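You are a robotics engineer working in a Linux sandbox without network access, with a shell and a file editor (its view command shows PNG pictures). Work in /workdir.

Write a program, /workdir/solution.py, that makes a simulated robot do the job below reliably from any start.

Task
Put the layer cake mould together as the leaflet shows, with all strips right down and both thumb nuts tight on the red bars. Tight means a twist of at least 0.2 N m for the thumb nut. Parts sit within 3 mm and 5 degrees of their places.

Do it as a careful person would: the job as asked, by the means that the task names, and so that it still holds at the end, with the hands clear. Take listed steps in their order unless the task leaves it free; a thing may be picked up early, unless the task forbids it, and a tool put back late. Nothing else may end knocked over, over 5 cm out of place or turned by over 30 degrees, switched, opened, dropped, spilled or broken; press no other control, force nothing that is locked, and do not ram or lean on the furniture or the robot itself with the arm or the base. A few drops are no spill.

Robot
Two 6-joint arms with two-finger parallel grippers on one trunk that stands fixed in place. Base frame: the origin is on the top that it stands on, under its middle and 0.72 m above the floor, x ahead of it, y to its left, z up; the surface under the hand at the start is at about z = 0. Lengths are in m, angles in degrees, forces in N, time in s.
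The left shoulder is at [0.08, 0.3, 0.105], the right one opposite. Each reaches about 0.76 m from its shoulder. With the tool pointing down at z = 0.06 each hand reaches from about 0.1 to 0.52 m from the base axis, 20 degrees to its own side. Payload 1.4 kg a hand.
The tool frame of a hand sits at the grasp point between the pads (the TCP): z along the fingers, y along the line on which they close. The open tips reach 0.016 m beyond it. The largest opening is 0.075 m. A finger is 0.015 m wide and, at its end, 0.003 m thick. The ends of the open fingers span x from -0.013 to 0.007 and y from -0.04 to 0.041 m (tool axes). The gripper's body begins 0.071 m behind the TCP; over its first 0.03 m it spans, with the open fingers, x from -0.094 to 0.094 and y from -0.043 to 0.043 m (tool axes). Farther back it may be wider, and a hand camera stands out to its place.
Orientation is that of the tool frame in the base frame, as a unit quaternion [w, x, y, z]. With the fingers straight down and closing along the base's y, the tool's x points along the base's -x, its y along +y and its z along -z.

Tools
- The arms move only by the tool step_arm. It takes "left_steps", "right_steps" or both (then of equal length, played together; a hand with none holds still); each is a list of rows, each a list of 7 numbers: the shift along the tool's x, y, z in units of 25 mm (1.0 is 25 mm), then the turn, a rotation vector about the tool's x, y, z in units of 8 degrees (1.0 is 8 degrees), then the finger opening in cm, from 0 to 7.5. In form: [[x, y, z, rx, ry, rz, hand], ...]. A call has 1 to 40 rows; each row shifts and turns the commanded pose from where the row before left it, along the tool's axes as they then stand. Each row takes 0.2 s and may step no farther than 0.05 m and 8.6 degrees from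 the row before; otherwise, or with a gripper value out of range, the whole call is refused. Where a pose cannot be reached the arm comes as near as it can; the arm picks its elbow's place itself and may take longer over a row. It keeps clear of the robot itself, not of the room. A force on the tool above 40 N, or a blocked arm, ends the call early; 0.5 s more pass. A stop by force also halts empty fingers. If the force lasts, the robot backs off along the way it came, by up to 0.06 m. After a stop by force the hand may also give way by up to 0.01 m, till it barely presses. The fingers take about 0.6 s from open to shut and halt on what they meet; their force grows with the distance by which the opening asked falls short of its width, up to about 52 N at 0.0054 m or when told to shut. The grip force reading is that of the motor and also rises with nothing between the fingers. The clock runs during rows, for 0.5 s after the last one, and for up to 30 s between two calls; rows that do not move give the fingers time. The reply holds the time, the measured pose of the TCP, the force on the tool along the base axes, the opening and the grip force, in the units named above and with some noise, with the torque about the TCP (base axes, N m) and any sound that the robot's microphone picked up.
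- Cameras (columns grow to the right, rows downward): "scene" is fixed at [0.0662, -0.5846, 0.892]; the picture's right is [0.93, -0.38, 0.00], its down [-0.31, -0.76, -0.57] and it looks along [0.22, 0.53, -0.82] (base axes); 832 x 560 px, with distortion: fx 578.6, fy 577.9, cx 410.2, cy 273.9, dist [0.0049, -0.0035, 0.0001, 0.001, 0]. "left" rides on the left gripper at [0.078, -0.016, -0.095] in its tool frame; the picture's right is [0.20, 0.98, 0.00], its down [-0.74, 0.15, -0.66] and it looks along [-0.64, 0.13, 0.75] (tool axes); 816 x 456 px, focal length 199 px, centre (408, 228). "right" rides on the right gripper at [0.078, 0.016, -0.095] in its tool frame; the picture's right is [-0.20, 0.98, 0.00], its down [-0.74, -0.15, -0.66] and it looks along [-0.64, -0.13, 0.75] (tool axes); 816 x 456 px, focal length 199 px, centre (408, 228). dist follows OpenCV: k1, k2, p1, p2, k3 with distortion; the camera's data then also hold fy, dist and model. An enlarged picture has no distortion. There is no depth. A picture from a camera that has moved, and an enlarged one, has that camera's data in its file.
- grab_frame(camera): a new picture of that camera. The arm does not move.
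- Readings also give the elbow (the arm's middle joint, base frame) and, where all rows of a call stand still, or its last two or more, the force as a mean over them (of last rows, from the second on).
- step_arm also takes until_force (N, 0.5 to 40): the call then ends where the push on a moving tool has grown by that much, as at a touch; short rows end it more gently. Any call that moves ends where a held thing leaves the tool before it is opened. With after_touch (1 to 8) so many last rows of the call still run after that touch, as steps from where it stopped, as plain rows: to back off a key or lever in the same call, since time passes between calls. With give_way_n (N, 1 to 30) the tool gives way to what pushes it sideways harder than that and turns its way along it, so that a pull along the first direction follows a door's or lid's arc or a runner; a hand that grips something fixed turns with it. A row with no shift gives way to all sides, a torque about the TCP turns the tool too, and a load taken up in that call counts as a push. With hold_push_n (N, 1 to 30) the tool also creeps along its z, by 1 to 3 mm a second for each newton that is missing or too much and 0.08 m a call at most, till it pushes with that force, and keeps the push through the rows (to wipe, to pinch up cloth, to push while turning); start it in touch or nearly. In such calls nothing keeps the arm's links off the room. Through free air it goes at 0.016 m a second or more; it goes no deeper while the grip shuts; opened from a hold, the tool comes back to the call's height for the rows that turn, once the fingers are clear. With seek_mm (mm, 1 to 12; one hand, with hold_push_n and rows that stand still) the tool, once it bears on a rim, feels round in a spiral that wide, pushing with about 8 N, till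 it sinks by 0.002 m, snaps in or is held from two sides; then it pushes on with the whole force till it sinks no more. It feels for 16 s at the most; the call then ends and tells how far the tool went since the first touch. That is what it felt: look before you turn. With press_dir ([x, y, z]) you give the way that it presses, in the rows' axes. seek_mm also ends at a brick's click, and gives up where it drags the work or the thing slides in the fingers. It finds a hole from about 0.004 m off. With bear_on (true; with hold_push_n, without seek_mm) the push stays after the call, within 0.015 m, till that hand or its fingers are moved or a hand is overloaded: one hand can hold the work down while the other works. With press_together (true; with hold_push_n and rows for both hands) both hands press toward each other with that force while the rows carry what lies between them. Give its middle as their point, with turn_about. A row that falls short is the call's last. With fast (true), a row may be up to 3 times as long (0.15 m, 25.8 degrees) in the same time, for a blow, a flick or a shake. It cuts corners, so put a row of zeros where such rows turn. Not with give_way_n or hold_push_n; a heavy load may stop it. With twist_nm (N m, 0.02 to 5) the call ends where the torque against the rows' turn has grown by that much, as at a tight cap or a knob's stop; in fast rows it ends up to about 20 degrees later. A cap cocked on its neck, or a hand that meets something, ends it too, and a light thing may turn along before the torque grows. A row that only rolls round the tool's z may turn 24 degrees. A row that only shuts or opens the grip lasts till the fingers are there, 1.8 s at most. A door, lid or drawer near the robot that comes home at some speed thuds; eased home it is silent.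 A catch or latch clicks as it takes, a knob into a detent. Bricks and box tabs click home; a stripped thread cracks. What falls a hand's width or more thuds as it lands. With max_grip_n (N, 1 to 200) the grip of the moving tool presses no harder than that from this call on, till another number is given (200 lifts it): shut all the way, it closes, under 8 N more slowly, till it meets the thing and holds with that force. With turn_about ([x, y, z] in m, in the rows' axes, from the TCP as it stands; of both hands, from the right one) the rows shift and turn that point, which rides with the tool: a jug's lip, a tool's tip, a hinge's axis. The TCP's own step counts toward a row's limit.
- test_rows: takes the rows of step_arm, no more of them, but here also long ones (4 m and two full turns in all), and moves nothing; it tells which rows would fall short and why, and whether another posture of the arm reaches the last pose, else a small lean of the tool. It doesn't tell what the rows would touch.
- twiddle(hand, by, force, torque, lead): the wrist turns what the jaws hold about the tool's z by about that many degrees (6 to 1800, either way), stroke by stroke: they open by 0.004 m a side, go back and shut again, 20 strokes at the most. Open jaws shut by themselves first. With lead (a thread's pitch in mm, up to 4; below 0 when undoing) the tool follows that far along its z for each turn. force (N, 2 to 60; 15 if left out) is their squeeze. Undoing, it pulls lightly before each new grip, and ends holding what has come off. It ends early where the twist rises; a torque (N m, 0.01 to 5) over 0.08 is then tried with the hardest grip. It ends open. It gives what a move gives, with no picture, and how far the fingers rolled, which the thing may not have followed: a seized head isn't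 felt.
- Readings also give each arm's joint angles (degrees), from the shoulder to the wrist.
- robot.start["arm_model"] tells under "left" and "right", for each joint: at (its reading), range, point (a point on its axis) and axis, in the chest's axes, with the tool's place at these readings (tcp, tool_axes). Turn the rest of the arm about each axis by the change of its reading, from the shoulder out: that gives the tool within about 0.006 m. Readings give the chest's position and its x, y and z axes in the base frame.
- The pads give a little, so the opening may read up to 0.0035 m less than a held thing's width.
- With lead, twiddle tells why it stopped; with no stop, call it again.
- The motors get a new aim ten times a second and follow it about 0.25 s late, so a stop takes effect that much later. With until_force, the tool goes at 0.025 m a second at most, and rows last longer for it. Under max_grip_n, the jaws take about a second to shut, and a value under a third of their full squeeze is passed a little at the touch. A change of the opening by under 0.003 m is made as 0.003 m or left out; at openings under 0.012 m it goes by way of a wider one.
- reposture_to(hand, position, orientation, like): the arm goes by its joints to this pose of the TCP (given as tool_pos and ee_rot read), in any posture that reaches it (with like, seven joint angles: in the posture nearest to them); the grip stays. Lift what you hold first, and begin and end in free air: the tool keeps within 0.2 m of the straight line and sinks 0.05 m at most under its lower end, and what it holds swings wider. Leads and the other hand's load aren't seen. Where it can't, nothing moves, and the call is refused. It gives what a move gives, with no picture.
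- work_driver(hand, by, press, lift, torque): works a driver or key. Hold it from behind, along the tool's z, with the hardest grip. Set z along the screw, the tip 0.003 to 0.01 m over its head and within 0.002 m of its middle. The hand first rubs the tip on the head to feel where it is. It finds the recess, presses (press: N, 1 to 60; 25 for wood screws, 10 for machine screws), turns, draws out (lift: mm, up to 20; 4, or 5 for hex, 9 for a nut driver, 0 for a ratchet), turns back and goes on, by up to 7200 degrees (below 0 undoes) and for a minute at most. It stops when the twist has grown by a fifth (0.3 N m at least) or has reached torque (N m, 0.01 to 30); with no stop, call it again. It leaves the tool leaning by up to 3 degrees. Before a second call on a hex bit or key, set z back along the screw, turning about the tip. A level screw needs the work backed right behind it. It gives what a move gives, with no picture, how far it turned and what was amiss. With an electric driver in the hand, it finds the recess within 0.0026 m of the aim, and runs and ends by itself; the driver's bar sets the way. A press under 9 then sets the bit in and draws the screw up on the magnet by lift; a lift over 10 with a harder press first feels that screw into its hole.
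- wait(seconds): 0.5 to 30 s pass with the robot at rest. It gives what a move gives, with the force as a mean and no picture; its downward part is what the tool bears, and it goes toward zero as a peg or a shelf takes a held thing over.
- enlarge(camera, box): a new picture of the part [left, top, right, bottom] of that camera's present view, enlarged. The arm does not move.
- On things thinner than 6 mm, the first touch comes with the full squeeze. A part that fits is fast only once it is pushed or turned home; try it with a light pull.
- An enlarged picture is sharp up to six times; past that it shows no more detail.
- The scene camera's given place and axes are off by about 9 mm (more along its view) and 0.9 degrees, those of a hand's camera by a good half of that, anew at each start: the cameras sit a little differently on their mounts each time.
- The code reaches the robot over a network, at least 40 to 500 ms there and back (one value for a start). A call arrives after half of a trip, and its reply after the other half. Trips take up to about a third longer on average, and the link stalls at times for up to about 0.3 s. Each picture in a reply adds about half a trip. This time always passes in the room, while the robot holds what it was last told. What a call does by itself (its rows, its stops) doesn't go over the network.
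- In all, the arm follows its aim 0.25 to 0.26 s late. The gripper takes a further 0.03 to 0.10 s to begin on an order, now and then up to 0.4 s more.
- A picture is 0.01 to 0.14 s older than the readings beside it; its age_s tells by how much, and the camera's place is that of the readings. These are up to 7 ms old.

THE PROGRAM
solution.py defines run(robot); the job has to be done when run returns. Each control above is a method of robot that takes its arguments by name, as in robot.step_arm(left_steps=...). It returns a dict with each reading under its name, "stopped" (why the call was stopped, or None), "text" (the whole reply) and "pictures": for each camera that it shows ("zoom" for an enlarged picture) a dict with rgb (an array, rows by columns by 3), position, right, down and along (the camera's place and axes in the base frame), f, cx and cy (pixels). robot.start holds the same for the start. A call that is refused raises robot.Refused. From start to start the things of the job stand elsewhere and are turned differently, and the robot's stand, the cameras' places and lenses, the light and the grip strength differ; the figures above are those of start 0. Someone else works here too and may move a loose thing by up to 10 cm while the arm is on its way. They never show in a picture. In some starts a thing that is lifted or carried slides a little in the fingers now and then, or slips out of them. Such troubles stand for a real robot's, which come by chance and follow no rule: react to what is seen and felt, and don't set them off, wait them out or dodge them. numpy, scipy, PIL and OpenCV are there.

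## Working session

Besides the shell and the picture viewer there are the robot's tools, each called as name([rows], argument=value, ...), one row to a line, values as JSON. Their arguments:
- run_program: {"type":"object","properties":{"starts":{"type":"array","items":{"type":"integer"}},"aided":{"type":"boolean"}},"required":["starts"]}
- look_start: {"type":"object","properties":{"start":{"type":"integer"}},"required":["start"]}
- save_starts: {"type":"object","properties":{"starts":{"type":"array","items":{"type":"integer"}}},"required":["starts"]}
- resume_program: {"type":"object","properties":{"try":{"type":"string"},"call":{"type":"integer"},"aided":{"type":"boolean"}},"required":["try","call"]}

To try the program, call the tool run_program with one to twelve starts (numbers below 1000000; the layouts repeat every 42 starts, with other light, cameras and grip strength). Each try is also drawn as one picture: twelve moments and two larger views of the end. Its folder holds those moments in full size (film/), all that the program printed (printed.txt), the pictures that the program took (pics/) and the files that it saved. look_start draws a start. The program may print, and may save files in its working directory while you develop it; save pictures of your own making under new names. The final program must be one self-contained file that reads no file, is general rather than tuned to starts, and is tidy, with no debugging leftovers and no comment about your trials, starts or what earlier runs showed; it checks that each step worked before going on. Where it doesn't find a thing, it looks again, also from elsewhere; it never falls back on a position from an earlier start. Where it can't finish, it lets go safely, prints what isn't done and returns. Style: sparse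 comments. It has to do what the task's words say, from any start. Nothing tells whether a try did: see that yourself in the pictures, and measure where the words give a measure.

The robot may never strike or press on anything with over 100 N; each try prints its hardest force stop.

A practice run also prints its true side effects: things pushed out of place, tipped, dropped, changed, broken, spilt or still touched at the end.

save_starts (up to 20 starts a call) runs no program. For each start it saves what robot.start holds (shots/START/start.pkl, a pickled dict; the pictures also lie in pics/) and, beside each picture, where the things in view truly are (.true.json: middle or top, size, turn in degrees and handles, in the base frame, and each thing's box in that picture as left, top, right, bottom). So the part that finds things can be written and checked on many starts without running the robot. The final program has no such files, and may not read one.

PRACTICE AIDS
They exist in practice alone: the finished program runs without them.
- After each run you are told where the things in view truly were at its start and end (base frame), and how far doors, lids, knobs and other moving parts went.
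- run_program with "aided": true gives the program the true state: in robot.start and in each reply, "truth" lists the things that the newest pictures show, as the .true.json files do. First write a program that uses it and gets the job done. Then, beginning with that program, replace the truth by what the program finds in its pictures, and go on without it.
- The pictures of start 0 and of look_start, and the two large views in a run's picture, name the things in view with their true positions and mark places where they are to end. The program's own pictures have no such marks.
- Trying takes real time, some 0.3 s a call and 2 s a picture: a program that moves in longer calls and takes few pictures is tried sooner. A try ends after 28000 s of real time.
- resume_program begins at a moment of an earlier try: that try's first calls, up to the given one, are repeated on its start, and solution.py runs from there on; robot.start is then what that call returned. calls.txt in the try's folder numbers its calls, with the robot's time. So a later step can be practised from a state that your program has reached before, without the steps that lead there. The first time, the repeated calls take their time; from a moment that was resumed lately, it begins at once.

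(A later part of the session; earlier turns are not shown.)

```bash
cd /workdir/runs; cut -c1-200 009_start8/log.txt; grep -v "^ \[" 009_start9/log.txt | cut -c1-200 | head -30
```

```text
[   1    1.4]   follow right miss [-0.04 -0.34  0.48 -0.37  0.01  0.02] [-0.36  0.26 -0.16 -0.01  0.23 -0.06] F [ 1.9  0.1 -1.8]
[   2    3.2]   swing right [-30. -25. 113.  75.  90.   0.] miss [ 0.3   0.02 -0.09  0.17 -0.6   0.1 ] sag [ 0.21 -0.18  0.21 -0.09 -0.47  0.09]
[   3    4.7]   swing left [ 30.  -4. 107.  72.  90. -60.] miss [ 0.22  0.08  0.22  0.13  0.08 -0.39] sag [ 0.18  0.07  0.18  0.11  0.07 -0.31]
[   4    6.5]   swing left [64.8  29.69 59.56 83.   89.91  5.19] miss [-0.02  0.28 -0.36  0.29 -0.28 -0.11] sag [-0.02  0.22 -0.28  0.23 -0.22 -0.09]
[   4    6.5] [[64.84 36.76 60.44 82.8  90.    5.16]
 [64.83 35.63 60.23 83.   89.99  5.17]
 [64.83 34.37 60.19 83.   89.97  5.17]
 [64.82 33.15 60.11 83.   89.96  5.18]
 [64.81 31.96 59.98 83.   89.94  5.18]
 [64.81 30.81 59.79 83.   89.93  5.19]
 [64.8  29.69 59.56 83.   89.91  5.19]]
[   5    8.3]   follow left miss [-0.19  0.31 -0.67  0.32  0.32  0.16] [ 1.33 -1.99  0.65  0.31  0.06  0.35] F [-0.4  0.9  1.9]
[   6    9.8] still [-0.19  0.33 -0.73  0.35  0.31  0.16] [ 0.06  0.98 -0.13 -0.    0.27 -0.08]
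[   7   11.5]   follow left miss [ 0.06 -0.32  0.53 -0.43 -0.27 -0.21] [-0.24  1.03 -0.15 -0.3   0.2  -0.27] F [-1.6  2.3 -4.3]
[   8   13.3]   swing left [ 30.  -4. 107.  72.  90. -60.] miss [-0.07 -0.29  0.19 -0.12 -0.02 -0.2 ] sag [-0.05 -0.23  0.16 -0.09 -0.02 -0.16]
[   9   15.2]   swing left [64.8  29.69 59.56 83.   89.91  5.19] miss [-0.07  0.16 -0.04 -0.08  0.3  -0.  ] sag [-0.06  0.13 -0.03 -0.06  0.24 -0.  ]
[  10   16.8] still [-0.27  0.01  0.16 -0.02  0.3  -0.  ]
[  11   18.5] still [-0.27  0.01  0.16 -0.02  0.3  -0.  ]
[  12   20.1]   follow left miss [-0.07  0.25 -0.47  0.19 -0.1  -0.04] [ 0.98 -0.11  0.29 -0.1   0.03  0.03] F [-0.4  0.7  0.3]
[  13   21.7] still [-0.06  0.24 -0.49  0.18 -0.1  -0.04] [-0.21  0.89  0.11 -0.17  0.3   0.18]
[  14   23.3]   follow left miss [ 0.14 -0.12  0.25 -0.21  0.29 -0.  ] [-0.08  0.11 -0.35  0.27  0.09 -0.15] F [-1.1  1.7 -2.5]
[  15   25.1]   swing left [ 30.  -4. 107.  72.  90. -60.] miss [-0.1  -0.1   0.12 -0.08 -0.6  -0.1 ] sag [-0.08 -0.08  0.1  -0.06 -0.48 -0.08]
[  16   26.8]   swing left [64.8  29.69 59.56 83.   89.91  5.19] miss [ 0.03  0.38 -0.42  0.23 -0.   -0.  ] sag [ 0.02  0.3  -0.34  0.19 -0.   -0.  ]
[  17   29.0]   follow left miss [-0.23  0.27 -0.75  0.3   0.39  0.07] [ 1.78 -2.46  1.21  0.37  0.22  0.3 ] F [-3.2  7.5 -1.8]
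[  18   30.6] still [-0.16  0.23 -0.8   0.37  0.4   0.06] [ 0.09  0.88 -0.2   0.02  0.36  0.28]
[  19   33.2]   follow left miss [ 0.12 -0.23  0.22 -0.33 -0.3  -0.4 ] [ 0.4   1.42  0.46 -0.35  0.31 -0.53] F [-2.5  4.4 -3.7]
[  20   35.0]   swing left [ 30.  -4. 107.  72.  90. -60.] miss [-0.08  0.08  0.02  0.13 -0.21  0.01] sag [-0.07  0.06  0.01  0.11 -0.17  0.01]
[  21   36.8]   swing left [64.79 27.24 63.22 80.   89.89  5.2 ] miss [ 0.07 -0.23  0.47 -0.36  0.3   0.1 ] sag [ 0.06 -0.18  0.38 -0.29  0.24  0.08]
[  21   36.8] [[64.83 34.71 63.86 80.   89.99  5.17]
 [64.83 33.38 63.89 80.   89.97  5.17]
 [64.82 32.08 63.86 80.   89.96  5.18]
 [64.81 30.82 63.78 80.   89.94  5.18]
 [64.81 29.59 63.64 80.   89.93  5.19]
 [64.8  28.4  63.46 80.   89.91  5.19]
 [64.79 27.24 63.22 80.   89.89  5.2 ]]
[  22   38.4]   follow left miss [-0.3   0.34 -0.43  0.39 -0.1  -0.14] [ 0.16 -1.78 -0.3  -0.07 -0.31  0.16] F [-1.4  5.8 -1.4]
[  23   40.1] still [-0.27  0.33 -0.43  0.39 -0.11 -0.13] [-0.02  0.98  0.03  0.04  0.29  0.09]
[  24   41.8]   follow left miss [ 0.04 -0.12  0.12 -0.42 -0.08 -0.11] [ 1.25  0.54  0.01 -0.13  0.41 -0.15] F [-3.2  5.  -4.8]
[  25   43.6]   swing left [ 30.  -4. 107.  72.  90. -60.] miss [-0.12 -0.09  0.1  -0.01  0.01 -0.1 ] sag [-0.1  -0.07  0.08 -0.01  0.01 -0.08]
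[  26   45.3]   swing left [64.79 27.24 63.22 80.   89.89  5.2 ] miss [ 0.03  0.04 -0.01 -0.03  0.17  0.  ] sag [ 0.03  0.03 -0.01 -0.03  0.14  0.  ]
[  27   46.9] still [-0.31  0.04 -0.01  0.08  0.19 -0.1 ]
[  28   48.6] still [-0.3   0.03  0.    0.1   0.19 -0.1 ]
[  29   50.3]   follow left miss [-0.04 -0.19 -0.64 -0.4   0.07  0.17] [ 4.26  0.05  3.16 -0.04  1.23  0.21] F [-0.4  0.2 -0.6]
[  30   52.0] still [-0.04 -0.2  -0.64 -0.39  0.08  0.17] [-0.18  0.45 -0.18 -0.04  0.48 -0.04]
[  31   53.8]   follow left miss [ 0.06 -0.36  0.51  0.3  -0.3  -0.2 ] [-3.26  0.84  0.72 -0.26 -0.47 -0.27] F [ 2.1 -7.2  1.8]
[  32   55.5]   swing left [ 30.  -4. 107.  72.  90. -60.] miss [-0.21 -0.07  0.13 -0.01 -0.1  -0.  ] sag [-0.17 -0.05  0.1  -0.   -0.08 -0.  ]
[  33   57.2]   swing left [64.79 27.24 63.22 80.   89.89  5.2 ] miss [-0.03  0.06  0.01 -0.12  0.2  -0.1 ] sag [-0.02  0.04  0.01 -0.1   0.16 -0.08]
[  34   59.5]   follow left miss [-0.26  0.23 -0.42  0.2  -0.12  0.07] [ 0.92 -1.27  0.26 -0.11 -0.01  0.33] F [-0.4  3.   0.5]
[  35   61.0] still [-0.26  0.22 -0.42  0.21 -0.11  0.07] [-0.01  0.87  0.04  0.03  0.29 -0.15]
[  36   63.5]   follow left miss [ 0.11  0.01 -0.03 -0.22  0.18 -0.1 ] [ 1.02  0.23 -0.12  0.14  0.26 -0.21] F [-1.1  0.1 -2.2]
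[   1    1.4]   follow right miss [ 0.03  0.2  -0.32  0.48  0.06 -0.05] [-0.77  0.04  0.39 -0.06 -0.37  0.08] F [-1.1 -0.2 -2.6]
[   2    3.0]   swing right [-30. -25. 113.  75.  90.   0.] miss [ 0.11  0.11  0.02 -0.2  -0.81 -0.1 ] sag [ 0.1   0.21 -0.18  0.13 -0.61 -0.11]
[   3    4.5]   swing left [ 30.  -4. 107.  72.  90. -60.] miss [ 0.06 -0.21  0.4  -0.19 -0.28 -0.4 ] sag [ 0.05 -0.17  0.32 -0.15 -0.22 -0.32]
[   4    6.2]   swing left [64.8  29.74 59.52 83.   89.91  5.19] miss [ 0.02  0.25 -0.24  0.14  0.2   0.09] sag [ 0.02  0.2  -0.19  0.11  0.16  0.07]
[   4    6.2] [[64.84 36.8  60.41 82.79 90.    5.16]
[   5    7.8]   follow left miss [-0.27  0.04 -0.31  0.21 -0.2  -0.04] [ 0.42 -1.26  1.04 -0.2   0.04  0.23] F [-1.7  4.6 -0.5]
[   6    9.3] still [-0.26  0.   -0.29  0.19 -0.2  -0.04] [-0.01  0.65  0.31 -0.16  0.2   0.2 ]
[   7   10.9]   follow left miss [ 0.01  0.24  0.43 -0.2   0.1  -0.21] [-0.7  -0.49 -3.27  0.15 -0.46 -0.21] F [ 0.7 -2.5  0.4]
[   8   12.6]   swing left [ 30.  -4. 107.  72.  90. -60.] miss [ 0.04 -0.32  0.3  -0.18 -0.52 -0.09] sag [ 0.03 -0.25  0.24 -0.15 -0.42 -0.08]
[   9   14.2]   swing left [64.8  29.74 59.52 83.   89.91  5.19] miss [-0.07  0.23 -0.17  0.01 -0.21  0.19] sag [-0.06  0.19 -0.14  0.01 -0.16  0.16]
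[  10   15.8] still [-0.21  0.24 -0.19  0.09  0.11 -0.01]
[  11   17.3] still [-0.21  0.24 -0.19  0.09  0.11 -0.01]
[  12   18.8]   follow left miss [-0.03 -0.01 -0.46 -0.06 -0.02 -0.13] [ 1.96 -0.08  1.68 -0.06  0.53 -0.11] F [-4.6  8.7 -2.4]
[  13   20.4] still [-0.08 -0.02 -0.45 -0.05  0.01 -0.14] [-0.23  0.63  0.15 -0.4   0.41  0.05]
[  14   21.9]   follow left miss [ 0.02 -0.26  0.32 -0.3  -0.4  -0.21] [-0.01  1.17  0.34 -0.43  0.21 -0.23] F [-1.   1.2 -1.5]
[  15   23.6]   swing left [ 30.  -4. 107.  72.  90. -60.] miss [-0.07 -0.08  0.03  0.2  -0.03 -0.3 ] sag [-0.05 -0.06  0.02  0.16 -0.02 -0.24]
[  16   25.2]   swing left [64.8  29.74 59.52 83.   89.91  5.19] miss [-0.02  0.17 -0.14  0.02  0.21  0.19] sag [-0.01  0.13 -0.11  0.02  0.17  0.15]
[  17   27.4]   follow left miss [-0.18  0.25 -0.69  0.13 -0.1  -0.04] [ 2.11 -0.74  1.04 -0.13  0.31  0.14] F [-0.3  0.6 -0.1]
[  18   28.9] still [-0.19  0.21 -0.67  0.11 -0.09 -0.04] [ 0.06  0.86 -0.07 -0.24  0.31  0.19]
[  19   31.2]   follow left miss [ 0.1  -0.57  0.73 -0.48  0.01 -0.11] [-0.71  0.52  0.65 -0.04  0.32 -0.21] F [-1.5  3.2 -4.2]
[  20   32.9]   swing left [ 30.  -4. 107.  72.  90. -60.] miss [ 0.01 -0.09  0.16  0.06 -0.2  -0.11] sag [ 0.01 -0.08  0.13  0.05 -0.16 -0.08]
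[  21   34.6]   swing left [64.79 27.29 63.18 80.   89.89  5.2 ] miss [-0.07  0.09  0.01 -0.07 -0.03  0.  ] sag [-0.05  0.07  0.01 -0.06 -0.03  0.  ]
[  21   34.6] [[64.83 34.76 63.82 80.   89.98  5.17]
[  22   36.1]   follow left miss [-0.19  0.17 -0.59 -0.02  0.19 -0.03] [ 2.5  -1.59  1.03  0.15  0.45  0.15] F [1.  0.2 1.1]
[  23   37.6] still [-0.19  0.16 -0.6  -0.03  0.19 -0.04] [-0.07  0.81 -0.15  0.01  0.17  0.2 ]
[  24   39.2]   follow left miss [ 0.07 -0.33  0.57 -0.2  -0.21 -0.2 ] [-1.39  0.82 -0.11 -0.21 -0.06 -0.28] F [-1.2  0.  -2.1]
[  25   40.8]   swing left [ 30.  -4. 107.  72.  90. -60.] miss [-0.1  -0.12  0.11 -0.07  0.   -0.1 ] sag [-0.08 -0.1   0.09 -0.05  0.   -0.08]
[  26   42.5]   swing left [64.79 27.29 63.18 80.   89.89  5.2 ] miss [-0.03  0.26 -0.33  0.31  0.1   0.19] sag [-0.02  0.21 -0.27  0.25  0.08  0.16]
[  27   44.0] still [-0.22  0.28 -0.32  0.3   0.19  0.2 ]
[  28   45.5] still [-0.22  0.22 -0.24  0.26  0.19  0.2 ]
```

```bash
cd /workdir/dev; wc -l parts/*.py harness.py; cat parts/a_geometry.py parts/b_shapes.py parts/c_belief.py
```

```text
   78 parts/a_geometry.py
  167 parts/b_shapes.py
   91 parts/c_belief.py
  205 parts/d_vision.py
  243 parts/e_arm.py
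  133 parts/f_bench.py
  103 parts/g_plan.py
  150 parts/h_job.py
   93 harness.py
 1263 total
"""Puts the layer cake mould together: long strips, cross strips, clamp bars, thumb nuts.

One Kalman filter holds the errors of the arms, the cameras and the things. Each picture
updates it by fitting the edges of the things' shapes. Lengths are in mm and angles in
radians, except in calls to the robot.
"""
import cv2
import numpy as np
from numpy.linalg import inv, norm, solve
from scipy.spatial.transform import Rotation

DEG = np.pi / 180
TABLE, PALE, WOOD, BRASS, GREEN, RED, DARK, OTHER = range(8)


class Trouble(Exception):
    """A step did not work."""


# Geometry

def rotation(vector):
    vector = np.array(vector, float)
    matrices = Rotation.from_rotvec(vector.reshape(-1, 3)).as_matrix()
    return matrices.reshape(vector.shape + (3,))


def rotvec(matrix):
    vectors = Rotation.from_matrix(matrix.reshape(-1, 3, 3)).as_rotvec()
    return vectors.reshape(matrix.shape[:-1])


def pose(place=(0, 0, 0), axes=np.eye(3)):
    T = np.zeros(np.broadcast_shapes(np.shape(place)[:-1], axes.shape[:-2]) + (4, 4))
    T[..., :3, :3], T[..., :3, 3], T[..., 3, 3] = axes, place, 1
    return T


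def upright(x=0, y=0, z=0, yaw=0):
    x, y, z, yaw = np.broadcast_arrays(x, y, z, yaw)
    return pose(np.stack([x, y, z], -1), rotation(yaw[..., None] * (0, 0, 1)))


def twist(x):
    return pose(x[..., :3], rotation(x[..., 3:]))


def untwist(T):
    return np.concatenate([T[..., :3, 3], rotvec(T[..., :3, :3])], -1)


def mapped(T, points):
    return points @ T[..., :3, :3].swapaxes(-1, -2) + T[..., None, :3, 3]


def adjoint(T):
    R = T[:3, :3]
    return np.block([[R, np.cross(T[:3, 3], R.T).T], [0 * R, R]])


def spread(*mm_and_degrees):
    return np.array(mm_and_degrees) * np.repeat([1, DEG], 3)


def grid(*axes):
    return np.stack(np.meshgrid(*axes, indexing="ij"), -1).reshape(-1, len(axes)).astype(float)


def circle(radius, z, count):
    angle = np.arange(count) * 2 * np.pi / count
    return np.c_[radius * np.cos(angle), radius * np.sin(angle), np.full(count, z)]


def border(x, y, z, count=12):
    along = np.linspace(-1, 1, count)
    return np.vstack([grid(x * along, (-y, y), z), grid((-x, x), y * along, z)])


# Shapes

class Shape:
    """Edges to fit, boxes that hide and block, and patches whose colours tell the thing."""

    def __init__(self, name, height, *colours):
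        self.name, self.height, self.colours = name, height, colours
        self.points, self.tangents = np.zeros((2, 0, 3))
        self.boxes = np.zeros((0, 2, 3))
        self.rods, self.patches = [], []

    def edge(self, a, b, step=3.0):
        a, run = np.array(a, float), np.subtract(b, a)
        count = max(1, round(norm(run) / step))
        shares = np.arange(1, count + 1)[:, None] / (count + 1)
        self.points = np.vstack([self.points, a + shares * run])
        self.tangents = np.vstack([self.tangents, np.tile(run / norm(run), (count, 1))])

    def rim(self, x0, x1, y0, y1, z, end_step=3.0):
        for x, y in ((x0, y0), (x1, y1)):
            self.edge((x0, y, z), (x1, y, z))
            self.edge((x, y0, z), (x, y1, z), end_step)

    def ring(self, radius, z, count):
        self.points = np.vstack([self.points, circle(radius, z, count)])
        self.tangents = np.vstack([self.tangents, np.cross((0, 0, 1), circle(1, 0, count))])

    def box(self, x0, x1, y0, y1, z0, z1):
        self.boxes = np.concatenate([self.boxes, [[(x0, y0, z0), (x1, y1, z1)]]])

    def patch(self, points, worth):
        self.patches.append((points, np.array([worth.get(c, 0.0) for c in range(OTHER + 1)])))

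    def on_table(self, inside, around, others=None):
        self.patch(inside, {TABLE: -2, **dict.fromkeys(self.colours, 1), **(others or {})})
        self.patch(around, {TABLE: 1, **dict.fromkeys(self.colours, -2)})

    def edges_from(self, eye):
        """All edge points and tangents, with the outlines of the rods as seen from eye."""
        points, tangents = [self.points], [self.tangents]
        for x, radius, z0, z1 in self.rods:
            dx, dy = eye[0] - x, eye[1]
            if np.hypot(dx, dy) > 2 * radius:
                opening = np.arccos(radius / np.hypot(dx, dy))
                for angle in np.arctan2(dy, dx) + np.array([opening, -opening]):
                    points.append(grid(x + radius * np.cos(angle), radius * np.sin(angle),
                                       np.arange(z0, z1, 2)))
                    tangents.append(0 * points[-1] + (0, 0, 1))
        return np.vstack(points), np.vstack(tangents)


GROOVES, NOTCHES, STUDS = (-67.5, -22.5, 22.5, 67.5), (-56, 0, 56), (-88, 88)
LONG_SLOTS, CROSS_SLOTS = (-60, -20, 20, 60), (-40, 0, 40)
SLOT_FLOOR, RACK_TOP, GROOVE_FLOOR, DECK, STUD_TOP = 9, 21, 10, 13, 77


def plate_shape():
    shape = Shape("base plate", DECK, PALE)
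    shape.rim(-115, 115, -90, 90, DECK)
    shape.box(-115, 115, -90, 90, 3, DECK)
    for y in GROOVES:
        shape.rim(-104.5, 104.5, y - 4.3, y + 4.3, DECK, 1.5)
    for x in STUDS:
        shape.rods.append((x, 4, DECK + 3, STUD_TOP - 3))
        shape.box(x - 2.7, x + 2.7, -2.7, 2.7, DECK, STUD_TOP)
    shape.on_table(np.vstack([border(110, 85, DECK), border(60, 45, DECK, 6)]),
                   border(123, 98, 7, 16), {WOOD: -2})
    return shape


def rack_shape(name, x, y, strips, strangers):
    shape = Shape(name, RACK_TOP, WOOD, BRASS)
    shape.rim(-x, x, -y, y, RACK_TOP)
    shape.box(-x, x, -y, y, 0, RACK_TOP)
    for corner in grid((-x, x), (-y, y)):
        shape.edge((*corner, 2), (*corner, RACK_TOP))
    shape.on_table(np.vstack([border(x - 5, y - 5, RACK_TOP), border(x / 2, y / 2, RACK_TOP, 6)]),
                   border(x + 10, y + 10, 10, 16), {strips: 0.7, strangers: -2})
    return shape


def long_strip_shape():
    shape = Shape("long strip", 44, PALE)
    shape.box(-102, 102, -2.5, 2.5, 0, 24)
    for a, b in np.reshape([-102, *np.add.outer(NOTCHES, (-3, 3)).flat, 102], (-1, 2)):
        shape.box(a, b, -2.5, 2.5, 24, 42)
        shape.box(a + 2, b - 2, -2.5, 2.5, 42, 44)
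        for x, y in ((a, -2.5), (b, 2.5)):
            shape.edge((a + 2, y, 44), (b - 2, y, 44))
            shape.edge((x, -2.5, 42), (x, 2.5, 42), 1.5)
        for x, y in grid((a, b), (-2.5, 2.5)):
            shape.edge((x, y, 0 if abs(x) == 102 else 24), (x, y, 42), 2)
    for y in (-2.5, 2.5):
        shape.edge((-102, y, 0), (102, y, 0))
    return shape


def cross_strip_shape():
    shape = Shape("cross strip", 40, GREEN)
    shape.box(-83, 83, -2.5, 2.5, 20, 40)
    shape.rim(-83, 83, -2.5, 2.5, 40, 1)
    for a, b in np.reshape([-83, *np.add.outer(GROOVES, (-3, 3)).flat, 83], (-1, 2)):
        shape.box(a, b, -2.5, 2.5, 0, 20)
        for y in (-2.5, 2.5):
            shape.edge((a + 2, y, 0), (b - 2, y, 0))
        for x, y in grid((a, b), (-2.5, 2.5)):
            shape.edge((x, y, 2), (x, y, 40 if abs(x) == 83 else 20), 2)
    return shape


def bar_shape():
    shape = Shape("clamp bar", 16, RED)
    shape.rim(-80, 80, -11, 11, 16, 1.5)
    shape.ring(4.6, 16, 20)
    shape.box(-80, 80, -11, 11, 6, 16)
    for side in (-1, 1):
        shape.box(*sorted((side * 70.5, side * 80)), -11, 11, 0, 6)
        shape.edge((-70, side * 11, 6), (70, side * 11, 6))
        shape.edge((side * 80, -11, 0), (side * 80, 11, 0), 2)
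    for corner in grid((-80, 80), (-11, 11)):
        shape.edge((*corner, 0), (*corner, 16), 2)
    shape.on_table(border(77, 8, 13), border(88, 19, 10))
    return shape


def nut_shape():
    shape = Shape("thumb nut", 16, BRASS, WOOD)
    shape.ring(14.5, 15.5, 48)
    shape.ring(4.1, 16, 24)
    shape.ring(14.5, 5, 48)
    shape.rods.append((0, 14.7, 6, 15))
    for x, y in ((10, 10), (13.4, 5), (5, 13.4)):
        shape.box(-x, x, -y, y, 5, 15.4)
    shape.on_table(np.vstack([circle(12, 13, 16), circle(12, 8, 8)]), circle(24, 10, 24))
    return shape


def leaflet_shape():
    """Its origin is the middle of its front foot, and it leans back along x."""
    shape = Shape("leaflet", 0, PALE)
    for z in range(0, 265, 53):
        shape.box(z / 2, 193, -210, 210, z, z + 53)
    sheet = grid(0, np.linspace(-200, 200, 16), (8, 40, 120, 250))
    sheet[:, 0] = sheet[:, 2] / 2
    shape.on_table(sheet, np.vstack([grid((-10, -25), np.linspace(-200, 200, 16), 0),
                                     grid((10, 40, 70), (-260, -230, 230, 260), 0)]))
    return shape


def finger_shape(side):
    shape = Shape("finger", 0, DARK)
    corners = FINGER * (1, side, 1)
    for a, b, step in ((0, 1, 4), (1, 2, 3), (3, 4, 1), (4, 5, 3), (5, 6, 3)):
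        shape.edge(corners[a], corners[b], step)
    return shape


# A finger's corners in the tool frame, with y counted outward from its pad.
FINGER = np.array([(-51.5, 2.2, -36.8), (-6.9, -0.4, 13), (4, 0.2, 15.5), (6, -0.2, 13.6),
                   (6, 2.5, 14.5), (5.9, 7.4, -12.6), (5.9, 18.5, -39), (4.7, 24.7, -60),
                   (6.3, 2.9, -53.5), (2, 26, -67), (-55, 3, -60), (-50, 22, -60)])
PLATE, BAR, NUT, LEAFLET = plate_shape(), bar_shape(), nut_shape(), leaflet_shape()
LONG, CROSS = long_strip_shape(), cross_strip_shape()
LONG_RACK = rack_shape("long strip holder", 113, 77, PALE, GREEN)
CROSS_RACK = rack_shape("cross strip holder", 94, 57, GREEN, PALE)


# Belief

class Belief:
    """The joint covariance of the errors of all frames."""

    def __init__(self):
        self.frames, self.cov = [], np.zeros((0, 0))

    def save(self):
        return self.cov.copy(), [frame.value for frame in self.frames]

    def restore(self, saved):
        self.cov = saved[0].copy()
        for frame, value in zip(self.frames, saved[1]):
            frame.value = value

    def shift(self, errors):
        for frame in self.frames:
            frame.nudge(errors[frame.span])

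    def measure(self, H, errors, sigmas):
        """Takes in that H times the state's error was found to be errors."""
        gain = solve(H @ self.cov @ H.T + np.diag(np.square(sigmas)), H @ self.cov).T
        self.shift(gain @ errors)
        self.cov = self.cov - gain @ H @ self.cov
        self.cov = (self.cov + self.cov.T) / 2


class Frame:
    """An uncertain pose within a parent frame, or within the world."""

    def __init__(self, belief, value, sigmas, parent=None):
        self.belief, self.value, self.parent = belief, value, parent
        self.span = slice(len(belief.cov), len(belief.cov) + len(sigmas))
        belief.frames.append(self)
        belief.cov = np.pad(belief.cov, (0, len(sigmas)))
        self.loosen(sigmas)

    def world(self):
        return self.parent.world() @ self.value if self.parent else self.value

    def seen_from(self, other):
        return inv(other.world()) @ self.world()

    def freedoms(self):
        return adjoint(self.world())

    def jacobian(self):
        J = self.parent.jacobian() if self.parent else np.zeros((6, len(self.belief.cov)))
        J[:, self.span] = self.freedoms()
        return J

    def jacobian_from(self, other):
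        """How the state's errors move this frame against the other, in this frame's axes."""
        return adjoint(inv(self.world())) @ (self.jacobian() - (other.jacobian() if other else 0))

    def doubt_from(self, other):
        H = self.jacobian_from(other)
        return H @ self.belief.cov @ H.T

    def nudge(self, errors):
        if errors.any():
            self.value = self.value @ twist(errors)

    def loosen(self, sigmas):
        self.belief.cov[self.span, self.span] += np.diag(np.square(sigmas))

    def reset(self, value, sigmas, keep=0.0):
        self.value = value
        self.belief.cov[self.span] *= keep
        self.belief.cov[:, self.span] *= keep
        self.loosen(sigmas * np.sqrt(1 - keep ** 2))

    def attach(self, parent):
        change = np.eye(len(self.belief.cov))
        change[self.span] = self.jacobian_from(parent)
        self.belief.cov = change @ self.belief.cov @ change.T
        self.value, self.parent = self.seen_from(parent) if parent else self.world(), parent


class Body(Frame):
    """A thing; its value is None while its place is unknown."""

    def __init__(self, belief, shape, value=None, sigmas=np.zeros(6), parent=None):
        super().__init__(belief, value, sigmas, parent)
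        self.shape = shape

    def known(self):
        return self.value is not None and (not isinstance(self.parent, Body) or self.parent.known())
```

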